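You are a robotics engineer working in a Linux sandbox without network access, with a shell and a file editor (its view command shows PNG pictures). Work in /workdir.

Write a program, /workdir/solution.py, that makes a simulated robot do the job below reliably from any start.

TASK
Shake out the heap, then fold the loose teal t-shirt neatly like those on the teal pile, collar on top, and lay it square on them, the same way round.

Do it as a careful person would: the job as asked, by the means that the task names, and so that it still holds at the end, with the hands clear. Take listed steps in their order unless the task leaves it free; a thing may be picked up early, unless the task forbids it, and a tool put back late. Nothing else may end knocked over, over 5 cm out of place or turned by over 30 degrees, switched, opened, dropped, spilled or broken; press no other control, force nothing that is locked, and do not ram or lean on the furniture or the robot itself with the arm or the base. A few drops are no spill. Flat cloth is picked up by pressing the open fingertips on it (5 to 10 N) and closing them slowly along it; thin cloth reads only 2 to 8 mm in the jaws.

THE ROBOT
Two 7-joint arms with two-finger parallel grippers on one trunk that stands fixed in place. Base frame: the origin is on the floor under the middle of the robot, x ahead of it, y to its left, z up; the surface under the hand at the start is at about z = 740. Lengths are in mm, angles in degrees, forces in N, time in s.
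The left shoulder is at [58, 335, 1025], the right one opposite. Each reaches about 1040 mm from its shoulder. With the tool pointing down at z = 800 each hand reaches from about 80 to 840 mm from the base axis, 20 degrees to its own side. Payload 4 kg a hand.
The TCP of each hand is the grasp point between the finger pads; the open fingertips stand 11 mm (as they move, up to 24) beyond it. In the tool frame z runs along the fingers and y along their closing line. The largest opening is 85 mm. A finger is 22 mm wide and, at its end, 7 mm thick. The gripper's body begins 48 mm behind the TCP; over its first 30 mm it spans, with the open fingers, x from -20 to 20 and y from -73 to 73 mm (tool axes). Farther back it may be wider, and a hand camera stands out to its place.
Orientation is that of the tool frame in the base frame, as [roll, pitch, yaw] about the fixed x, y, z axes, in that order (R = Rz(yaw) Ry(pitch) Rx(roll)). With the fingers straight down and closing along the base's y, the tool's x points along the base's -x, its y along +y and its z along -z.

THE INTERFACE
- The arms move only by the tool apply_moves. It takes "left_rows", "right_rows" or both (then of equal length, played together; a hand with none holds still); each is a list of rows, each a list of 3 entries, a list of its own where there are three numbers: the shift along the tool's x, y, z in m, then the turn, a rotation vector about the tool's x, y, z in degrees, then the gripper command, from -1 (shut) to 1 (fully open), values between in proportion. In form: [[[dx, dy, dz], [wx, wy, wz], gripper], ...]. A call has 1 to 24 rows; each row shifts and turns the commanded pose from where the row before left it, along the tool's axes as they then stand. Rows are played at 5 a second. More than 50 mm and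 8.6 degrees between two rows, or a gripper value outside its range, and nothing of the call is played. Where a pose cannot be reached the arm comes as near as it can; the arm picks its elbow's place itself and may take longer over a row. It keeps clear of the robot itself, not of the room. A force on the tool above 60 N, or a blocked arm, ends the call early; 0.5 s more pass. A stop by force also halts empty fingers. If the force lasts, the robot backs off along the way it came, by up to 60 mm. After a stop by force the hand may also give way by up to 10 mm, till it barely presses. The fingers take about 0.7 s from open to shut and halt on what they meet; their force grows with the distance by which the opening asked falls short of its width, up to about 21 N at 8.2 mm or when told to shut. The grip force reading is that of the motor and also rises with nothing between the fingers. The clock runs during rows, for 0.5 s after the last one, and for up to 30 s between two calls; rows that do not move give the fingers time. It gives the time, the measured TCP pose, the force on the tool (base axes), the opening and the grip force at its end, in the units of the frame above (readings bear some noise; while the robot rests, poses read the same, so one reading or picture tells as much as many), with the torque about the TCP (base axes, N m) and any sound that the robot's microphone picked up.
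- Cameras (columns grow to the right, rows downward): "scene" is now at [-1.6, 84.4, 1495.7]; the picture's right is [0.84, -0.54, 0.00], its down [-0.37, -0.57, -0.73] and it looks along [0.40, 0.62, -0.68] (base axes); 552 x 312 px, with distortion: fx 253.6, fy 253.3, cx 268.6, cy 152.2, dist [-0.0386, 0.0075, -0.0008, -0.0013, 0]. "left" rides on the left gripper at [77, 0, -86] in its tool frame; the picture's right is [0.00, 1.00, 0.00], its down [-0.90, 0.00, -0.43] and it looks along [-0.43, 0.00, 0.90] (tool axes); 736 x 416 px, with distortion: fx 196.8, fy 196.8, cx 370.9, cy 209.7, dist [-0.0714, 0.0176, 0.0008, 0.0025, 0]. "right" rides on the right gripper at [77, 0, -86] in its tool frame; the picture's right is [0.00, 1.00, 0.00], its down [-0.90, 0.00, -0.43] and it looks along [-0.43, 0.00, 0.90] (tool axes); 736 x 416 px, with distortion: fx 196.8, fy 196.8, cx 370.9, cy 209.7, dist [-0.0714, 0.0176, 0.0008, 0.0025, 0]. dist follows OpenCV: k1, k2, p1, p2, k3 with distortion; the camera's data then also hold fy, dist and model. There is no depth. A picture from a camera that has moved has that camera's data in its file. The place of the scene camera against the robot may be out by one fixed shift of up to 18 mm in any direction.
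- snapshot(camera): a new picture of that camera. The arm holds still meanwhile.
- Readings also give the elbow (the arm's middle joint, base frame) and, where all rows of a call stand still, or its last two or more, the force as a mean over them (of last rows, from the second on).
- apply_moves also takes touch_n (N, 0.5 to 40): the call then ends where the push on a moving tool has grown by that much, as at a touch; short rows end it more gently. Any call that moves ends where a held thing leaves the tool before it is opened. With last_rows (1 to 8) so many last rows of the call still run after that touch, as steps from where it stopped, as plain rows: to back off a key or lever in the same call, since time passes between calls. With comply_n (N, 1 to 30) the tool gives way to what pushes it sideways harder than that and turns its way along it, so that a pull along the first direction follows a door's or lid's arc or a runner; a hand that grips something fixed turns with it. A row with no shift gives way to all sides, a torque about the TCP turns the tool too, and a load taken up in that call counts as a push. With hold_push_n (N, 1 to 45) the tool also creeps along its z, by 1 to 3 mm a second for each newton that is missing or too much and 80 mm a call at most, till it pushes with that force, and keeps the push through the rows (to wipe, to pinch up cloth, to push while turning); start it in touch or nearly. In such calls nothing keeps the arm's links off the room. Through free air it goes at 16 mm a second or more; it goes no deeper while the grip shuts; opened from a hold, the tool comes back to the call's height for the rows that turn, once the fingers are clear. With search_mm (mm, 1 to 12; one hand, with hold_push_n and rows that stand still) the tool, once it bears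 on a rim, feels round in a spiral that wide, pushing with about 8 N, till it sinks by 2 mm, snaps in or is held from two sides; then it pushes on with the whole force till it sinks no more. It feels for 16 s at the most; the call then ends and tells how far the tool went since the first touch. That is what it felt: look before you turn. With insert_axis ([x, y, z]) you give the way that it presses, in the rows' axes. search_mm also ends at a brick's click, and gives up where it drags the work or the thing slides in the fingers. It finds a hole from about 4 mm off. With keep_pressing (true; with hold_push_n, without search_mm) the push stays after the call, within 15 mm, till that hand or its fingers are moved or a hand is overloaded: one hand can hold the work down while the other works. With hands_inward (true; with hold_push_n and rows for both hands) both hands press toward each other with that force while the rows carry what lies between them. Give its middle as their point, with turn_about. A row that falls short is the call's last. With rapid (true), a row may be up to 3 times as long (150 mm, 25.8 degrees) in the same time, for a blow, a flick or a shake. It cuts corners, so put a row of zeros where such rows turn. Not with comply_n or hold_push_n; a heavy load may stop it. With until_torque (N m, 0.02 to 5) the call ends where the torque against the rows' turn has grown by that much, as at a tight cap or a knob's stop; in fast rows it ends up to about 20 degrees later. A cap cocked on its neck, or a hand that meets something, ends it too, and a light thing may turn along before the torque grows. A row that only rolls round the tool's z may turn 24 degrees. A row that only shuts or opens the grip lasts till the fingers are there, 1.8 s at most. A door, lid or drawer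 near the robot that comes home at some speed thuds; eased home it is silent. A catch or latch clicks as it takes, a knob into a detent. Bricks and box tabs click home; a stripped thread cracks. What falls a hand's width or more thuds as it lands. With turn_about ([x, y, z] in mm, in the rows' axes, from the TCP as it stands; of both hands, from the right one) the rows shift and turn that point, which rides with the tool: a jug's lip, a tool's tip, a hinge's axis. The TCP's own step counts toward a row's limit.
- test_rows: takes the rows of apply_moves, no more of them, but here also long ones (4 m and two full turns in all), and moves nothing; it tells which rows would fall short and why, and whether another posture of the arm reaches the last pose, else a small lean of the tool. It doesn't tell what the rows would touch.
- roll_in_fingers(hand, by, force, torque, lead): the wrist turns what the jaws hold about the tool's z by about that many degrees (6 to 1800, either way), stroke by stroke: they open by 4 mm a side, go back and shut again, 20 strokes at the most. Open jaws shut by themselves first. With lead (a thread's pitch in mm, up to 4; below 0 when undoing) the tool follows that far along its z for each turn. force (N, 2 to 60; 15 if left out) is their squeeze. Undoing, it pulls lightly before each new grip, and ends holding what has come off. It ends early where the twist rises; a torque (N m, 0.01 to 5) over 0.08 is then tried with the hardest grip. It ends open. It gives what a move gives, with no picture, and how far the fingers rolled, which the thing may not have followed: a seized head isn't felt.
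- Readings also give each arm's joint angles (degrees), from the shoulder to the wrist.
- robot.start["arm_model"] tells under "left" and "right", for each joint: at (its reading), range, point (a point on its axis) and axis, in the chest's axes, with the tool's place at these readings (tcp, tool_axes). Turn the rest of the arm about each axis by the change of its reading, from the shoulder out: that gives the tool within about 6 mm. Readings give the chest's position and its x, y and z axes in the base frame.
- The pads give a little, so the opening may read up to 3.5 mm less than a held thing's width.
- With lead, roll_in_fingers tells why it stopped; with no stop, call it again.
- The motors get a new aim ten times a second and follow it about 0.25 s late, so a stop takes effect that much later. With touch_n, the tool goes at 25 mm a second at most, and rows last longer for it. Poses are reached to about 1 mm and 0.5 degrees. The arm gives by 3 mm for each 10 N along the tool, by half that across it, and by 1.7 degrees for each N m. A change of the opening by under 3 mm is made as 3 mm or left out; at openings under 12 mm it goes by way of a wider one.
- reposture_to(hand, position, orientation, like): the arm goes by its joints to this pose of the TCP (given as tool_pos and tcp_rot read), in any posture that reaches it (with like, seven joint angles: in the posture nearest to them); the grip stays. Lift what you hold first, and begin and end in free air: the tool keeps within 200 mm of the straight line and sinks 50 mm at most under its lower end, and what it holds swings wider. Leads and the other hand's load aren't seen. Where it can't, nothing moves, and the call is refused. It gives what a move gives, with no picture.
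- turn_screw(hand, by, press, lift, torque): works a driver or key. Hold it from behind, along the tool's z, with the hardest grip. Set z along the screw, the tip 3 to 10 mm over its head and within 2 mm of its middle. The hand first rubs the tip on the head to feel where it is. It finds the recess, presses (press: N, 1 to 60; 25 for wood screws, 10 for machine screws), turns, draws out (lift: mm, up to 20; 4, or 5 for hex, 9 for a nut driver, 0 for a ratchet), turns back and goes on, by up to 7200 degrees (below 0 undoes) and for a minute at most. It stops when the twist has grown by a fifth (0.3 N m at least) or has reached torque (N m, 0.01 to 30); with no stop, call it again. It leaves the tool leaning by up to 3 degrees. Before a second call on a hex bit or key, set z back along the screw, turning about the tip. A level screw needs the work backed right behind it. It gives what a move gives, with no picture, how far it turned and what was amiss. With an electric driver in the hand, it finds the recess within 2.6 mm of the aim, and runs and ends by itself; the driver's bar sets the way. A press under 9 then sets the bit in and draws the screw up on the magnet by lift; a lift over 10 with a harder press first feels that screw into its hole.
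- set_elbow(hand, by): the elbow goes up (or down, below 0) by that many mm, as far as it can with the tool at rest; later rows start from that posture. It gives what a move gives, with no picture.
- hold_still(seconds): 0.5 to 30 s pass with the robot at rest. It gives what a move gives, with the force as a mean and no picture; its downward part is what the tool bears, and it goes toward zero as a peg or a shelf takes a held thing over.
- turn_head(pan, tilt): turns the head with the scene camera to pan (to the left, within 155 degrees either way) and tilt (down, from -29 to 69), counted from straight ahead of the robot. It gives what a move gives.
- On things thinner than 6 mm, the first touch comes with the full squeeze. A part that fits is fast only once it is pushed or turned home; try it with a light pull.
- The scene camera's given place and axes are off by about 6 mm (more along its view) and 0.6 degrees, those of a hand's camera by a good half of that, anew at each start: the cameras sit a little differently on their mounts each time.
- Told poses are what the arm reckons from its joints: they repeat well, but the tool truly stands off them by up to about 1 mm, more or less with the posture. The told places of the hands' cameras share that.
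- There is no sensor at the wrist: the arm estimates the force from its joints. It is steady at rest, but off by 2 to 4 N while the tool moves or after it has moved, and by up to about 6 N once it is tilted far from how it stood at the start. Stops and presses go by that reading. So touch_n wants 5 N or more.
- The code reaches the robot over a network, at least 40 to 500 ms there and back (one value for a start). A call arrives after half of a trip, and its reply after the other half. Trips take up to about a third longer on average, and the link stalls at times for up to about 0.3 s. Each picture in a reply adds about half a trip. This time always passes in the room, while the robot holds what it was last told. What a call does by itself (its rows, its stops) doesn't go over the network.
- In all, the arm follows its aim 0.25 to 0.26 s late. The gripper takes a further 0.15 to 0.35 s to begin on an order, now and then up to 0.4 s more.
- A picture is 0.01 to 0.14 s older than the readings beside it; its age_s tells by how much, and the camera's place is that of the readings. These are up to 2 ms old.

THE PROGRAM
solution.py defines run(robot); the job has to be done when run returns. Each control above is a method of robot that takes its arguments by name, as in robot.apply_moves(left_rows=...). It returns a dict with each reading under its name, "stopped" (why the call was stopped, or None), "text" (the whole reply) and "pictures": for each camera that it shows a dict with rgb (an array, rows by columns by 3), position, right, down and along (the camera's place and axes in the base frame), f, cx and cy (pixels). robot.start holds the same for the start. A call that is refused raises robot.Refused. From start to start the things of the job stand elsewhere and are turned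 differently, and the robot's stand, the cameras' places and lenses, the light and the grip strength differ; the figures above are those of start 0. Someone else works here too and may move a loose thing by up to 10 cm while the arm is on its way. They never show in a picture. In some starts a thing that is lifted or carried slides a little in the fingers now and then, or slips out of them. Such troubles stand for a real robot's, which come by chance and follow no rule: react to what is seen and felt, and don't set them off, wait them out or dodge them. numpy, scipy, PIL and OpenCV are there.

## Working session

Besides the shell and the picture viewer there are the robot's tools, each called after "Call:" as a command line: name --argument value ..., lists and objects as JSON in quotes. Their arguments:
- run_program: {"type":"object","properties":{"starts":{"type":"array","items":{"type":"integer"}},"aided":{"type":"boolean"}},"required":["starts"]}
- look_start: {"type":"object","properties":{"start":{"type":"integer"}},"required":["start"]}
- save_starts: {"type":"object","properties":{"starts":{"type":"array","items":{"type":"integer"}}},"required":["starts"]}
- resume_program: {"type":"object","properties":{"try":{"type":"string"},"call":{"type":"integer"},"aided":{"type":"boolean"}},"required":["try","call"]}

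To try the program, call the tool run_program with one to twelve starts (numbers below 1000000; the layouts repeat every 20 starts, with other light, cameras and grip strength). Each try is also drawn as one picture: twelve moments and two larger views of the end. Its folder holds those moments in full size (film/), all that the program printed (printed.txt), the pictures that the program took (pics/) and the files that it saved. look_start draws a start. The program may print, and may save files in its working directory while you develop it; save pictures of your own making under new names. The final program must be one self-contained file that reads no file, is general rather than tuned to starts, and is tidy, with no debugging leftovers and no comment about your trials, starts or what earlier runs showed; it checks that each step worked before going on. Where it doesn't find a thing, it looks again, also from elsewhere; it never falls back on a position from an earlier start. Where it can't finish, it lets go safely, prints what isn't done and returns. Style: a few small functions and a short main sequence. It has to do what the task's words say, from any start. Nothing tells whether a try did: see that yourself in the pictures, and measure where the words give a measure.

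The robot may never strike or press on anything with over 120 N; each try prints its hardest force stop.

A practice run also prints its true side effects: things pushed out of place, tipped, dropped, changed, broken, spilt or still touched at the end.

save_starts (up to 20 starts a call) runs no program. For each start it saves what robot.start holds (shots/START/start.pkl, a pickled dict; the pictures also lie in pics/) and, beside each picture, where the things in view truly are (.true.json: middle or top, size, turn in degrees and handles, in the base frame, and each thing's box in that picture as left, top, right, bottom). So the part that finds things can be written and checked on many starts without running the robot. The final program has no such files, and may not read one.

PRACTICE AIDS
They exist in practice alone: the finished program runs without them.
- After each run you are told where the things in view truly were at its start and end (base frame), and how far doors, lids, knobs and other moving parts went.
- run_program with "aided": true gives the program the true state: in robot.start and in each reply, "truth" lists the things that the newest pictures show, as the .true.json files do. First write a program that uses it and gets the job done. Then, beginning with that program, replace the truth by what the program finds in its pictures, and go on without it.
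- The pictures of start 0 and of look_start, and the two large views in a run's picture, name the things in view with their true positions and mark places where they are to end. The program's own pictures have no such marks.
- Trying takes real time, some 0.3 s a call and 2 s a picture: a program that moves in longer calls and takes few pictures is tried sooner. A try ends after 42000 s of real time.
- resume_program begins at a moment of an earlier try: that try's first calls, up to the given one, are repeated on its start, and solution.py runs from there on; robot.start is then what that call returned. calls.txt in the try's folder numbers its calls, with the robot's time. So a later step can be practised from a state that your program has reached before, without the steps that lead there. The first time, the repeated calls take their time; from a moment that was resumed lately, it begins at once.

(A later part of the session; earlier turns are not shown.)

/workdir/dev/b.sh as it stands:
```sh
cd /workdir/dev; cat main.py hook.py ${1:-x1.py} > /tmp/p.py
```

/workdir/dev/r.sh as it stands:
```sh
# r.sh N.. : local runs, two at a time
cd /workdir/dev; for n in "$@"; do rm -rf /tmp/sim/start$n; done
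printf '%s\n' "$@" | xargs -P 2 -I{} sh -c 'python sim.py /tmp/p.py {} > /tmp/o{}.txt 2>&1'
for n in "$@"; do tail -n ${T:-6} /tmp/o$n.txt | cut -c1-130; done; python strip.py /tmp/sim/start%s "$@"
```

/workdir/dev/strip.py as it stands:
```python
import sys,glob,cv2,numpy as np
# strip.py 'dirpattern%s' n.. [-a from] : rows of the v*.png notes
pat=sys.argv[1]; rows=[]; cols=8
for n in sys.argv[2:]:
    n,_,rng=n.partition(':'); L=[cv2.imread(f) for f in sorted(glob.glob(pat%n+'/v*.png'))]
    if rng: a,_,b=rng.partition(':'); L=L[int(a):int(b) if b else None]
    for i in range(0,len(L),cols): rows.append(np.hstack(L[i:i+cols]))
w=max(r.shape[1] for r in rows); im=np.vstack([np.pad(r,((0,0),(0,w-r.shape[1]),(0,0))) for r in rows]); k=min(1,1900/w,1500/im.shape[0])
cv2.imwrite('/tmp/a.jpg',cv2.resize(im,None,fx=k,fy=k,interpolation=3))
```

```bash
cd /workdir/dev; sed -n 420,967p main.py
```

```text
               lean + dip * closing)
    return way, shifted(way, closing * opening / 2, -slope / 2, 0)


def gather(arms, nips, force):
    """Presses the open fingers on the cloth with a force and closes them slowly; tells whether they got there."""
    if not arms.reach({h: [clear_of(h, w), shifted(w, up=70), *[shifted(w, up=30)] * 2] for h, (w, _) in nips.items()}):
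        return False
    idle, ways = {hand: arms.push(hand) for hand in nips}, {}
    arms.move({h: [shifted(w, up=8), w, w] for h, (w, _) in nips.items()}, step=25)
    for hand, (way, shut) in nips.items():
        rise = np.clip((arms.push(hand) - idle[hand] - force) / 3, -7, 12)
        ways[hand] = [shifted(way, up=rise, opening=way[4] * .82), *[shifted(shut, up=rise)] * 2]
    arms.reach(ways, step=25, grip_step=way[4] / 4.9)
    return True


def lift_edges(arms, edges, least=0.8):
    """Lifts the pinched edges a little; lets them go again unless each is so thick in the jaws."""
    hands = HANDS[:len(edges)]
    arms.reach({hand: [shifted(arms.aim[hand], up=25)] for hand in hands}, step=26)
    if arms.holding(hands, least):
        return True
    note('release thin', corners=[], w=min(arms.state[h + '_grip_width'] for h in hands))
    arms.reach({hand: [shifted(arms.aim[hand], up=-11)] for hand in hands}, step=26)
    let_go(arms, hands, -np.mean([inward for _, inward in edges], axis=0))
    return False


def pinch(arms, edges, yaws, opening=42, depth=NIP, dip=0, force=9, least=0.8):
    """Takes the cloth at one or two (edge, inward), the first with the left hand; tells whether they hold it.

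    A pinch that comes out too thin is made once more, deeper and harder."""
    stances = square_on(edges, yaws)[0]
    for deeper, thickness in ((0, least), (13, 0.8)):
        nips = {hand: nip(hand, *edge, *stances[hand], opening + deeper, depth + deeper, dip)
                for hand, edge in zip(HANDS, edges)}
        if gather(arms, nips, force + deeper / 4) and lift_edges(arms, edges, thickness):
            return True
    return False


def pinch_in_turn(arms, edges, depth, least):
    """Scoops up all layers at two edges that lie close together; tells whether the hands hold them.

    The right hand pinches upright and then leans aside. That draws the edge in, so the left one pinches deeper."""
    stance, (yaw, lean) = square_on(edges, (-180, -180))[0].values()
    left = nip('left', *edges[0], *stance, depth + 32, depth + 10, 8)
    right, aside = (nip('right', *edges[1], yaw, lean * share, depth + 22, depth, 8) for share in (.35, 1))
    arms.reach({'left': [shifted(left[0], (0, 110), 170)], 'right': [clear_of('right', right[0])]})
    if not gather(arms, {'right': right}, 20):
        return False
    arms.reach({'right': [shifted(arms.aim['right'], up=8), aside[1]]}, step=25)
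    peek('left')
    gather(arms, {'left': left}, 20)
    return lift_edges(arms, edges, least)


def let_go(arms, hands=HANDS, away=(0, 0)):
    """Opens the fingers, brushes the pinched edge away from the rest of the cloth and lifts them."""
    note('release', corners=[*arms.tips()[:, :2], np.multiply(away, 100).ravel()], h=arms.tips()[0, 2])
    ways = {}
    for hand, stroke in zip(hands, np.broadcast_to(away, (2, 2)) * 52):
        loose, end = shifted(arms.aim[hand], opening=20), shifted(arms.aim[hand], stroke, opening=48)
        wide = shifted(end, up=18, opening=80)
        ways[hand] = [loose, (loose + end) / 2, end, end, shifted(end, up=48), shifted(wide, up=97), clear_of(hand, wide)]
    arms.reach(ways, step=49)


def carry(arms, path, **options):
    """Leads both hands through steps of (left tip, right tip); they turn with the line between them."""
    ways, start = {hand: [] for hand in HANDS}, heading(np.subtract(*arms.tips()))
    for tips in path:
        turn, choices = (heading(tips[0] - tips[1]) - start + 180) % 360 - 180, {}
        for hand, tip in zip(HANDS, tips + (0, 0, TABLE)):
            leans = np.mgrid[-30:31:3, -30:31:3].reshape(2, -1).T + easy_lean(hand, tip)
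            choices[hand] = (tip, np.full(len(leans), arms.aim[hand][3] + turn), leans, 0)
        for (hand, (yaw, lean)), tip in zip(postures(choices)[0].items(), tips):
            ways[hand].append(spot(hand, tip[:2], tip[2], yaw, 0, lean))
    return arms.reach(ways, **options) and arms.holding()


def bar(x, y, angle, height, span, rise=0):
    """The two tips at the ends of a line that runs along y at angle 0; the left one is higher by rise."""
    half = np.array([*turned((0, np.sqrt(span ** 2 - rise ** 2)), angle), rise]) / 2
    return np.array([x, y, height]) + [half, -half]


def skew(left, right):
    return (heading(left - right) + 90) % 360 - 180


def laid_out(points, pose, height):
    """Tips at a height over points in the frame of a pose."""
    return np.c_[placed(points, pose), np.broadcast_to(height, len(points))]


# ---------------------------------------------------------------- shaking out

def pick_heap(arms, centre, base=0):
    """Nips a few layers at the top of a heap with the left hand; tells whether it holds them."""
    for height in (45, 30, 15, 4):
        way = spot('left', centre, base + height, -180, 45)
        shut = shifted(way, opening=0)
        arms.reach({'left': [shifted(way, up=90)]})
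        arms.reach({'left': [way, shut, shut, shut, shifted(shut, up=90)]}, step=45, grip_step=23)
        if arms.holding(['left']):
            return True
    return False


def trail(arms):
    """Shakes the shirt out from the left hand and trails it on the table, its lowest tip first."""
    top, end = np.array([830, 0]), np.array([355, 460])
    arms.reach({'left': [spot('left', (arms.aim['left'][:2] + top) / 2, 420), spot('left', top - (60, 0), 560)]})
    arms.reach({'left': [spot('left', top + (-60, y), 560) for y in (120, 0, 120, 0)]}, step=125)
    arms.reach({'left': [spot('left', top, 500), spot('left', end + (top - end) * .25, 60), spot('left', end, 12)]},
               step=65)
    let_go(arms, ['left'], unit(end - top))


def spread_yaws(edges):
    return skew(edges[0][0], edges[1][0]) / 2 - np.array([175, 140])


def awkward(edges):
    """How hard it is to take two edges, the first with the left hand, and to spread the shirt by them."""
    return 60 * square_on(edges, spread_yaws(edges))[1] + 4 * max(abs(skew(edges[0][0], edges[1][0])) - 100, 0)


def spread(arms, edges, least, most=np.inf, rise=0, slant=0, depth=NIP):
    """Lifts the shirt by two edges, held so far apart, shakes it and draws it onto the table."""
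    if not pinch(arms, edges, spread_yaws(edges), depth=depth):
        return
    (left, right), apart = arms.tips()[:, :2], norm(edges[0][0] - edges[1][0])
    span = norm(left - right) + np.clip(apart, least, most) - apart
    low = np.array([*(left + right) / 2, skew(left, right), 30, norm(left - right), 0])
    high = np.array([720, MIDDLE, 0, 510, span, rise])
    carry(arms, [bar(*(low + (high - low) * (f, f, f, f ** .7, f, f))) for f in (.2, .45, .7, 1)])
    carry(arms, [bar(*(high + (x, 0, 0, x / 3, 0, 0))) for x in (-110, 0, -110, 0)], step=125)
    carry(arms, [bar(x, MIDDLE, slant, height, span, rise * height / 470)
                 for x, height in ((880, 470), (880, 460), (468, 50), (364, 9))], step=60)
    across, along = turned([inward for _, inward in edges], -low[2]).T
    let_go(arms, HANDS, turned(-unit(np.c_[np.abs(across), along * (span < 470)]), slant))


# Places to pinch on the shirt's side y > 0: where they lie, the way they jut, a step along the edge, inward.
MARKS = {'sleeve': [(358, 268), (0, 1), (0, 0), (0, -1)],
         'shoulder': [(400, 198), (5, 3), (0, 0), (-1, 0)],
         'side': [(0, 174), (-1, 1), (14, 0), (0, -1)],
         'hem': [(0, 174), (-1, 1), (0, -14), (1, 0)]}


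def find_marks(patch, pose, marks, shrink=1):
    """The (edge, inward) at each (name, side) of the shirt, and how far they lie out of place."""
    edges, off = [], 0
    for name, side in marks:
        due, outward, aside, inward = turned(np.multiply(MARKS[name], (1, side)) * [(shrink, 1), *[(1, 1)] * 3], pose[2])
        corner = patch.corner(due + pose[:2], outward)
        edges.append((corner + aside, inward))
        off += max(norm(corner - due - pose[:2]) - 15, 0)
    return edges, off


def best_hold(patch, pose, shrink, taken):
    """Of a shirt that lies fairly open: the hold that brings it nearest to face down, collar to the left.

    Hanging by its top or its hem pulls the pleats out; only then is it laid by its side."""
    smooth = taken[-1:] in (['top'], ['hem']) and misfit(patch, TRUNK, pose)[1] < 30
    holds = []
    for side in (1, -1):
        right_way = (side > 0) != patch.face_up
        for name, marks, detour, how in (
                ('side', [('sleeve', side), ('side', side)], 200 * (not right_way) + (-100 if smooth else 200), side_hold()),
                ('top', [('shoulder', side), ('shoulder', -side)], 40 + 150 * right_way, (400,)),
                ('top', [('shoulder', side), ('sleeve', -side)], 55 + 150 * right_way + luck(0), (455,)),
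                ('hem', [('hem', side), ('hem', -side)], 80 + 60 * right_way + luck(1), (300,)),
                ('hem', [('side', side), ('side', -side)], 80 + 60 * right_way + luck(2), (335,))):
            edges, off = find_marks(patch, pose, marks, shrink)
            holds.append((off + detour + awkward(edges) + 80 * taken[-3:].count(name) * (name != 'side'), name, edges, how))
    return min(holds, key=lambda hold: hold[0])[1:]


def next_corners(patch, taken):
    """The corners to lift a crumpled shirt by, so that it opens further: none, one or two."""
    apart = norm(patch.rim[:, None] - patch.rim, axis=2)
    ends = patch.rim[list(np.unravel_index(np.argmax(apart), apart.shape))]
    depth = np.abs((patch.rim - ends[0]) @ turned(unit(ends[1] - ends[0]), 90))
    if apart.max() < 380 and taken[-1:] != ['heap']:
        return 'heap', []
    if depth.max() > 180 and apart.max() > 470 and taken[-2:] != ['corner'] * 2:
        far = patch.rim[np.argmax(depth)]
        return 'corner', [far, min(ends, key=lambda end: abs(norm(end - far) - 370))]
    if taken[-1:] == ['tip'] and apart.max() > 480:
        return 'ends', list(ends)
    return 'tip', [max(ends, key=lambda end: end[0] - end[1])]


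def open_up(arms, patch, taken):
    """Lifts, shakes and lays the shirt once, by the hold that opens it most; gives the hold's name."""
    pose, score, shrink = max(((*fit(patch, SHIRT * (k, 1)), k) for k in (1, .9, .8)), key=lambda found: found[1])
    if patch.area > 125000 or (score > .37 and patch.area > 100000):
        name, edges, how = best_hold(patch, pose, shrink, taken)
        note('hold %s %d' % (name, how[0]), corners=[edge[0] for edge in edges], score=score, shrink=shrink, cost=awkward(edges))
        spread(arms, edges, *how)
        return name
    name, corners = next_corners(patch, taken)
    edges = [(corner, patch.inward(corner)) for corner in corners]
    note('hold %s' % name, corners=corners, score=score)
    if len(edges) == 2:
        spread(arms, min(edges, edges[::-1], key=awkward), 372, depth=34)
    elif pinch(arms, edges, [-170], depth=34) if edges else pick_heap(arms, patch.centre):
        trail(arms)
    return name


def lay_flat(arms, pile):
    """Works the shirt until it lies flat and face down, collar to the left; gives its patch and pose."""
    taken, near_misses = [], 0
    while arms.state['time'] < LAST_LAY:
        patch = find_shirt(arms, pile)
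        pose, score = fit(patch, SHIRT)
        error = max(misfit(patch, SHIRT, pose)[0] - 5, misfit(patch, BODY, pose)[1])
        yoke = misfit(patch, BODY[BODY[:, 0] > 300], pose)[1]
        note('lay', patch, pose, SHIRT, score=score, out=misfit(patch, SHIRT, pose)[0], short=misfit(patch, BODY, pose)[1], yoke=yoke, area=patch.area, up=patch.face_up)
        ready = not patch.face_up and 68 < pose[2] < 102 and patch.area > 140000
        allowance = 5 * min(near_misses, 3) if arms.may_retry() else 15 + 10 * near_misses
        if ready and error < 23 + allowance and yoke < 18 + .8 * allowance:
            return patch, pose
        near_misses += ready
        taken.append(open_up(arms, patch, taken))
    raise Trouble('the shirt would not lie flat')


# ---------------------------------------------------------------- folding

def arc(starts, goals, rise):
    """The steps of two tips that carry a flap over and set it down."""
    path = []
    for angle in np.linspace(0, np.pi, 9)[1:]:
        tips = starts + (goals - starts) * (1 - np.cos(angle)) / 2
        height = rise * norm(goals - starts, axis=1) / 2 * np.sin(angle) ** (1.5 if angle > 1.6 else 1)
        path.append(np.c_[tips[:, :2], np.maximum(height, goals[:, 2] + 12 * (angle < 3))])
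    return path


def fold_side(arms, patch, pose, side):
    """Folds a side with its sleeve onto the back."""
    edges = find_marks(patch, pose, [('sleeve', side), ('side', side)])[0]
    if pinch(arms, edges, (-120, -120)):
        sleeve, corner = local(arms.tips()[:, :2], pose)
        along = np.clip(patch.ends(pose, -1, [60 * side])[0] + 16, corner[0] - 15, corner[0])
        across = side * np.clip(210 - side * corner[1], 44, 75)
        goals = laid_out(np.array([(sleeve[0], -3 * side), (along, across)]), pose, (19 + 3 * side, 15))
        carry(arms, arc(arms.tips(), goals, .8), step=45)
        let_go(arms, HANDS, turned((0, -side), pose[2]))


def fold_sides(arms, patch, pose, pile):
    """Folds both sides in; gives the strip's patch and pose, or None if it is not straight."""
    for side in (-1, 1):
        for _ in range(2):
            fold_side(arms, patch, pose, side)
            patch = find_shirt(arms, pile, 5)
            note('side', patch, pose, SHIRT, z=5)
            if max(side * local(patch.rim, pose)[:, 1]) < 190:
                break
    hem, chest = (placed((x, patch.sides(pose, x).mean()), pose) for x in (60, 380))
    pose = np.array([*hem, heading(chest - hem)])
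    pose[:2] = placed((collar_end(patch, pose) - COLLAR, 0), pose)
    out, (at_hem, width) = misfit(patch, STRIP, pose)[0], (np.ptp(patch.sides(pose, x)) for x in (60, 380))
    note('strip', patch, pose, STRIP, z=5, out=out, width=width, hemwidth=at_hem, hem=patch.ends(pose, -1, (-50, 0, 50)).mean())
    straight = out < 22 + SLACK and abs(width - WIDTH + 7) < 21 + SLACK and at_hem > WIDTH - 38 - SLACK
    return (patch, pose) if straight or not arms.may_retry() else None


def collar_end(patch, pose):
    return np.median(patch.ends(pose, 1, range(-60, 61, 10)))


def follow_collar(arms, pose, near_side):
    """The pose of the strip as the right camera shows its collar end, while the hands hold its hem."""
    for patch in patches(arms.robot.snapshot(camera='right')['pictures']['right'], 6):
        shift = np.array([collar_end(patch, pose) - COLLAR, patch.sides(pose, 400)[1] - near_side])
        note('collar', patch, pose, STRIP, z=6, along=shift[0], across=shift[1], width=np.ptp(patch.sides(pose, 400)))
        if norm(shift) < 60:
            return np.array([*placed(shift, pose), pose[2]])
    return pose


def fold_half(arms, patch, pose):
    """Draws the strip by its hem into reach of both hands and folds the hem up to the collar.

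    Gives the pose of the folded shirt, or None."""
    sides, near_side = patch.sides(pose, 35), patch.sides(pose, 400)[1]
    places = sides.mean() + np.array([-1, 1]) * max(np.ptp(sides) / 2 - 15, 74)
    hem = patch.ends(pose, -1, places)
    edges = [(edge, level(pose[2])) for edge in placed(np.c_[hem, places], pose)]
    if not pinch(arms, edges, (-180, -180), 60, 38, 12, 19, 2.5):
        return None
    held = local(arms.tips()[:, :2], pose)
    drag = (placed((COLLAR, 0), pose)[1] - (MIDDLE - 22)) / np.sin(np.radians(pose[2]))
    pose = np.array([*placed((-drag, 0), pose), pose[2]])
    carry(arms, [laid_out(held - (22, 0), pose, 25)], step=30)
    starts, goals = arms.tips(), np.c_[HEM_GOAL - (held[:, 0] - hem), places - places.mean()]
    carry(arms, arc(starts, laid_out(goals, pose, 24), .9)[:4], step=45)
    pose = follow_collar(arms, pose, near_side)
    done = carry(arms, arc(starts, laid_out(goals, pose, 24), .9)[4:], step=45)
    let_go(arms, HANDS, level(pose[2]))
    return np.array([*placed((352, 0), pose), pose[2]]) if done else None


def find_packet(arms, near, pile):
    """The patch and pose of the folded shirt, or None if it is not square."""
    patch = look_closely(arms, near, 12, most=pile[1] - MARGIN)
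    if patch is None:
        return None
    pose = fit(patch, PACKET, np.array([*patch.centre, near[2]]))[0]
    length, width = np.ptp(local(patch.rim, pose), axis=0)
    note('packet', patch, pose, PACKET, z=12, out=misfit(patch, PACKET, pose)[0], length=length, width=width)
    square = misfit(patch, PACKET, pose)[0] < 30 + SLACK and abs(length - LENGTH - 8) < 23 + SLACK and abs(width - WIDTH) < 23 + SLACK
    return (patch, pose) if square or not arms.may_retry() else None


# ---------------------------------------------------------------- stacking

def slide_pile(arms, pose, goal):
    """Pushes the pile sideways with the open left hand, on a smooth curve from one pose to another."""
    side = np.sign(local(pose[:2], goal)[1])
    span = norm(goal[:2] - pose[:2])
    ends = [turned((0, -side * span), end[2]) for end in (pose, goal)]
    curve = CubicHermiteSpline([0, 1], [pose[:2], goal[:2]], ends)

    def behind(part, gap=0):
        ahead = unit(curve(part, 1))
        angle = (heading(ahead) + side * 90 + 180) % 360 - 180
        point = curve(part) - ahead * (WIDTH / 2 + 11 + gap)
        leans = np.arange(45)[:, None] * turned((0, 1), angle)
        lean = leans[np.argmin(strain('left', np.array([*point, TABLE]), leans))]
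        return spot('left', point, resting(lean) + 3, angle - 180 + 90 * side, 85, lean)

    first, last = behind(0, 40), behind(1, 35)
    arms.reach({'left': [shifted(first, up=140), shifted(first, up=48)]})
    if arms.move({'left': [first]}, step=30, touch_n=14):
        arms.reach({'left': [behind(0, 10)] + [behind(part) for part in np.linspace(0, 1, int(span / 22) + 2)]}, step=30)
        arms.reach({'left': [last]}, step=49)
    arms.reach({'left': [shifted(arms.aim['left'], up=140)]}, step=49)


def move_pile(arms, pose, goal, height):
    """Slides the pile, which stands so high, to a goal; gives its pose there, or None if it cannot be made out."""
    for _ in range(3):
        slide_pile(arms, pose, goal)
        pose = find_pile(arms, goal, min(pose[1], goal[1]) - MARGIN, height)
        if pose is None or abs(pose[1] - goal[1]) < 35:
            return pose
    raise Trouble('the pile would not slide')


def work_pose(home, packet):
    """Where the pile is to stand while the shirt is laid on it: beside the shirt, in reach of both hands."""
    run = home[1] - (packet[1] + 2 * MARGIN)
    straight = home[0] + run * np.tan(np.radians(home[2]))
    wanted = np.degrees(np.arctan2(np.clip(straight, 465, 510) - home[0], run))
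    bearing = home[2] + np.clip(wanted - home[2], -run / 22, run / 22)
    return np.array([home[0] + run * np.tan(np.radians(bearing)), home[1] - run, 2 * bearing - home[2]])


def print_place(patch, pile):
    """The x of the top of a folded shirt's print and the y of its middle, in the frame of the pile."""
    marks = local(patch.print, pile)
    top = np.percentile(marks[:, 0], 97)
    return np.array([top, marks[marks[:, 0] > top - 80, 1].mean()])


def sight_print(arms, pile, height):
    """The place of the print on top of the pile as the head camera shows it, or nan."""
    found = patches(arms.robot.snapshot(camera='scene')['pictures']['scene'], height, True, pile[1] - MARGIN)
    return next((print_place(patch, pile) for patch in found if patch.face_up), np.full(2, np.nan))


def laying_path(pile, hang, span, along, aside):
    """The steps that draw the hanging shirt onto the pile, fold first, with the fold brought aside to the left."""
    pose = np.array([*placed((hang - LENGTH / 2 - 5 + along, 0), pile), pile[2] - np.degrees(aside / hang)])
    steps = ((-hang - 50, hang + 28), (-hang - 48, hang - 20), (-hang * .68 - 6, hang * .8),
             (-hang * .24 - 6, hang * .47), (-20, 45), (0, 22))
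    return [bar(*placed((x, 0), pose), pose[2], PILE_HEIGHT + height, span) for x, height in steps]


def lay_on_pile(arms, pile, hang, span, due):
    """Lays the hanging shirt down, anew while its print lies aside of its due place, and draws it up to there."""
    shift = np.array([0, -12])
    path = laying_path(pile, hang, span, *shift)
    here, there = ([*tips.mean(0)[:2], skew(*tips), path[0][0, 2], span] for tips in (arms.tips(), path[0]))
    approach = [bar(*step) for step in np.linspace(here, there, 5)]
    for _ in range(3):
        if not (carry(arms, approach, step=45) and carry(arms, path[1:], step=32)):
            return False
        short, aside = due - sight_print(arms, pile, PILE_HEIGHT + 36)
        note('release off', corners=[], short=short, aside=aside)
        if not np.hypot(short, aside) < 65:
            return False
        if abs(aside) < 8 and -8 < short < 36:
            break
        shift = np.clip(shift + (short - 15, aside), -40, 40)
        path = laying_path(pile, hang, span, *shift)
        approach = [path[3], path[2], path[0]]
    return carry(arms, [arms.tips() + (*turned((np.clip(short, 0, 36), 0), pile[2]), 0)], step=20)


def shoulder_dropped(arms, pose):
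    """Whether the left camera shows cloth beyond the fingers, which have begun to lift the open end."""
    x, y = local(points_of(colours(arms.robot.snapshot(camera='left')['pictures']['left'], 5)[0]), pose).T
    beyond = (x > local(arms.tips()[0, :2], pose)[0] + 20) & (x < LENGTH / 2 + 15) & (-WIDTH / 2 < y) & (y < -30)
    note('release dropped', corners=[], area=beyond.sum() * CELL ** 2)
    return beyond.sum() * CELL ** 2 > 500


def take_open_end(arms, near, pile):
    """Takes the folded shirt by its open end; gives the steps that lift it till it hangs, and how long, or None."""
    places = (-66, 76)
    for depth, least in ((OPEN_DEPTH, 4.25), (53, 0.8), (53, 0.8)):
        packet = find_packet(arms, near, pile)
        if packet is None:
            break
        patch, pose = packet
        edges = [(placed((patch.ends(pose, 1, (-74, 74)).mean(), y), pose), -level(pose[2])) for y in places]
        if pinch_in_turn(arms, edges, depth, least):
            peek('left', 'right')
            held = local(arms.tips()[:, :2], pose) + [(0, -8), (0, 3)]
            hang = held[:, 0].mean() - local(patch.rim, pose)[:, 0].min()
            lift = [laid_out(held - (hang * (1 - np.cos(a)), 0), pose, 25 + hang * np.sin(a))
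                    for a in np.radians([25, 45, 70, 90])]
            if carry(arms, lift[:1], step=45) and not shoulder_dropped(arms, pose):
                return lift[1:], hang
            carry(arms, [laid_out(held, pose, 18)], step=30)
            let_go(arms, HANDS, level(pose[2]))
    return None


def put_on_pile(arms, near, pile):
    """Lifts the folded shirt by its open end and lays it on the pile, turned over; tells whether it got there."""
    due = sight_print(arms, pile, PILE_HEIGHT) + (12, -5)
    taken = take_open_end(arms, near, pile)
    if taken is None:
        return False
    lift, hang = taken
    span = norm(lift[0][0] - lift[0][1])
    if carry(arms, lift, step=45) and lay_on_pile(arms, pile, hang, span, due):
        peek('scene')
        let_go(arms, HANDS, level(pile[2]))
        return True
    carry(arms, [arms.tips() * (1, 1, 0) + (0, 0, 400), *(bar(560, 40, -40, height, span) for height in (400, 40))])
    let_go(arms)
    return False


def lies_neatly(arms, pile):
    """Whether the shirt lies on the pile with its edges on the pile's and its print in the middle."""
    patch = look_closely(arms, pile, PILE_HEIGHT + 14)
    if patch is None or not patch.face_up:
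        return False
    overhang = (np.abs(local(patch.rim, pile)) - (LENGTH / 2 + 4, WIDTH / 2 + 4)).max()
    top, middle = print_place(patch, pile)
    note('laid', patch, pile, PACKET, z=55, out=overhang, top=top, middle=middle)
    return overhang < 20 and abs(top + 2) < 19 and abs(middle - 3) < 17


def stack(arms, packet, home):
    """Draws the pile up, lays the folded shirt on it and slides it back; tells whether the shirt lies well.

    A shirt that does not is taken off again."""
    goal = work_pose(home, packet)
    pile = move_pile(arms, home, goal, PILE_HEIGHT - 8)
    laid = pile is not None and put_on_pile(arms, packet, pile)
    neat = laid and lies_neatly(arms, pile)
    back = move_pile(arms, goal if pile is None else pile, home + (0, 5, 0), PILE_HEIGHT + 14)
    if back is not None and (norm(back[:2] - home[:2]) > 45 or abs(back[2] - home[2]) > 25):
        raise Trouble('the pile is not back in its place')
    if neat and back is not None:
        return True
    if not arms.may_retry():
        raise Trouble('the shirt does not lie neatly on the pile')
    if (laid or back is None) and pick_heap(arms, home[:2], PILE_HEIGHT + 4):
        trail(arms)
    return False


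# ---------------------------------------------------------------- the job

def locate_pile(arms, near=None):
    pose = find_pile(arms, near)
    if pose is None:
        raise Trouble('the pile is not to be seen')
    return pose


def clear_pile(arms):
    """The pose of the pile. If it cannot be told from the heap, the heap is first drawn away."""
    pile = find_pile(arms)
    if pile is None:
        cloth = find_shirt(arms, None, 20).inside
        if pick_heap(arms, cloth[cloth[:, 1] < cloth[:, 1].min() + 170].mean(0)):
            trail(arms)
    return locate_pile(arms) if pile is None else pile


def fold_and_stack(arms):
    """Does the job; after a step that has gone wrong the shirt is shaken out afresh."""
    arms.robot.turn_head(pan=18, tilt=48)
    pile = clear_pile(arms)
    while True:
        strip = fold_sides(arms, *lay_flat(arms, pile), pile)
        near = fold_half(arms, *strip) if strip else None
        packet = near is not None and find_packet(arms, near, pile)
        if packet:
            pile = locate_pile(arms, pile)
            if stack(arms, packet[1], pile):
                return


def run(robot):
    arms = Arms(robot)
    try:
        fold_and_stack(arms)
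        print('The shirt lies folded on the pile.')
    except (Trouble, robot.Refused) as trouble:
        print('Not done:', trouble)
        let_go(arms, [hand for hand in HANDS if arms.aim[hand][4] < 10])


SLACK, HEM_GOAL, OPEN_DEPTH = 0, 457, 48


def luck(i):
    return 0


def side_hold():
    return 350, 360, 40, 9


def peek(*cameras):
    pass


def note(*things, **named):
    pass
```

```bash
cd /workdir/dev; cat hook.py
```

```text
# ---- development hooks
import os, re, time
LOG = open('log.txt', 'w', buffering=1); START = int(re.search(r'start(\d+)', os.getcwd()).group(1)); SEEN = {'n': 0}
def log(*a, end='\n'): print(*a, file=LOG, end=end)
def ints(v): return ' '.join('%d' % round(float(x)) for x in np.ravel(v))
class Logged:
    def __init__(s, robot): s.r = robot; s.start = robot.start; s.Refused = robot.Refused; s.t = 0; s.n = 0
    def __getattr__(s, name):
        def call(**kw):
            t = time.time(); r = getattr(s.r, name)(**kw); s.n += 1
            if name == 'snapshot':
                SEEN['pic'] = r['pictures'][kw['camera']]; log('c%d snap' % s.n, end=' ')
                for x in r.get('truth') or []:
                    if x['name'] == 'teal t-shirt': SEEN['truth'] = x; log('truth', [ints(c) for c in x['own_corners']], 'neck', ints(x['neck']), 'open', x['lies_open'], 'top', x.get('top_z'), end=' ')
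                    elif x['name'].startswith('folded'): log('pile', ints(x['centre']), x['yaw'] + 90, end=' ')
                log(); return r
            log('c%d' % s.n, name[:9] * (name != 'apply_moves'), len(kw.get('left_rows', kw.get('right_rows', []))), 'real %.0f dt %.1f t %.0f' % (time.time() - t, r['time'] - s.t, r['time']), end=' '); s.t = r['time']
            for h in HANDS:
                if h + '_rows' in kw or kw.get('hand') == h: log('|', h[0].upper(), ints(r[h + '_tool_pos']), 'F', ints(r[h + '_wrist_force']), 'w', r[h + '_grip_width'], 'T', ints(np.multiply(r.get(h + '_torque', 0), 100)), 'q', ints(r[h + '_joint angles']), end=' ')
            extra = [l for l in r.get('text', '').split('\n') if l and not re.match(r'(time|left_|right_|chest|head|left joints|right joints|taken|truth|pictures)', l)]
            log(); extra and log('   NOTE', ' / '.join(extra)[:260]); return r
        return call
def note(what, patch=None, pose=None, outline=None, corners=None, **named):
    if what == 'lay': SEEN['lay'] = named
    log('##', what, '' if pose is None else ints(pose), '' if corners is None else [ints(c) for c in corners], ' '.join('%s=%.2f' % kv for kv in named.items()))
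    px = lambda p: np.int32((np.asarray(p) - CORNER) / CELL)
    if patch is not None:
        SEEN['n'] += 1; im = SEEN['im'] = top_view(SEEN['pic'], named.get('z', 3)).copy(); SEEN['c'] = patch.centre; SEEN['text'] = '%d.%d %s ' % (START, SEEN['n'], what) + ' '.join(('%.2f' if k == 'score' else '%.0f') % named[k] for k in ('score', 'out', 'short') if k in named)
        if outline is not None:
            for a, b in zip(outline, np.roll(outline, 1, 0)):
                for p in px(placed(np.linspace(a, b, 2 + int(norm(a - b) / 7)), pose)): im[p[1] % 560, p[0] % 350] = 255, 60, 60
        for i, c in enumerate(SEEN.get('truth', {}).get('own_corners', [])): cv2.circle(im, tuple(map(int, px(c[:2]))), 2, (255, 160, 0) if i < 2 else (255, 0, 255), -1)
    if 'im' in SEEN and not what.startswith('release') and (patch is not None or corners is not None):
        for c in corners if corners is not None else []: cv2.circle(SEEN['im'], tuple(map(int, px(c))), 6, (255, 255, 0), 1)
        j = int(np.clip((SEEN['c'][1] + 180) / CELL - 150, 0, 260)); im = np.ascontiguousarray(SEEN['im'][j:j + 300, 10:290].transpose(1, 0, 2)[::-1, ::-1])
        cv2.putText(im, SEEN['text'], (3, 13), 0, .45, (255, 255, 0)); cv2.imwrite('v%02d.png' % SEEN['n'], im[..., ::-1])
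def peek(*cameras):
    keep = SEEN.get('pic')
    for c in cameras: SEEN['robot'].snapshot(camera=c)
    SEEN['pic'] = keep
```

```bash
cd /workdir/dev; sh b.sh; time (LAYERS=1 sh r.sh 1 2 3 4)
```

```text
  !! singularright t 129 call 63 [ 60.  26.  20. 125. -16.  11. -37.]
Not done: the shirt does not lie neatly on the pile
== start 1 sim 229 awake 108 real 54
  !! singularleft t 2 call 1 [ -30.   -0.    1.   96.    0.   84. -138.]
  !! singularright t 333 call 160 [ 43.  37.   7. 113. -26.  11. -10.]
Not done: the shirt does not lie neatly on the pile
== start 2 sim 444 awake 230 real 100
  !! singularright t 178 call 84 [ 50.  35.  11. 119. -20.   8. -28.]
Not done: the shirt does not lie neatly on the pile
== start 3 sim 268 awake 134 real 62
  !! singularright t 174 call 85 [ 54.  33.  14. 123. -22.   5. -33.]
Not done: the shirt does not lie neatly on the pile
== start 4 sim 275 awake 132 real 61
real	2m41.987s
user	4m34.510s
sys	0m1.409s
```

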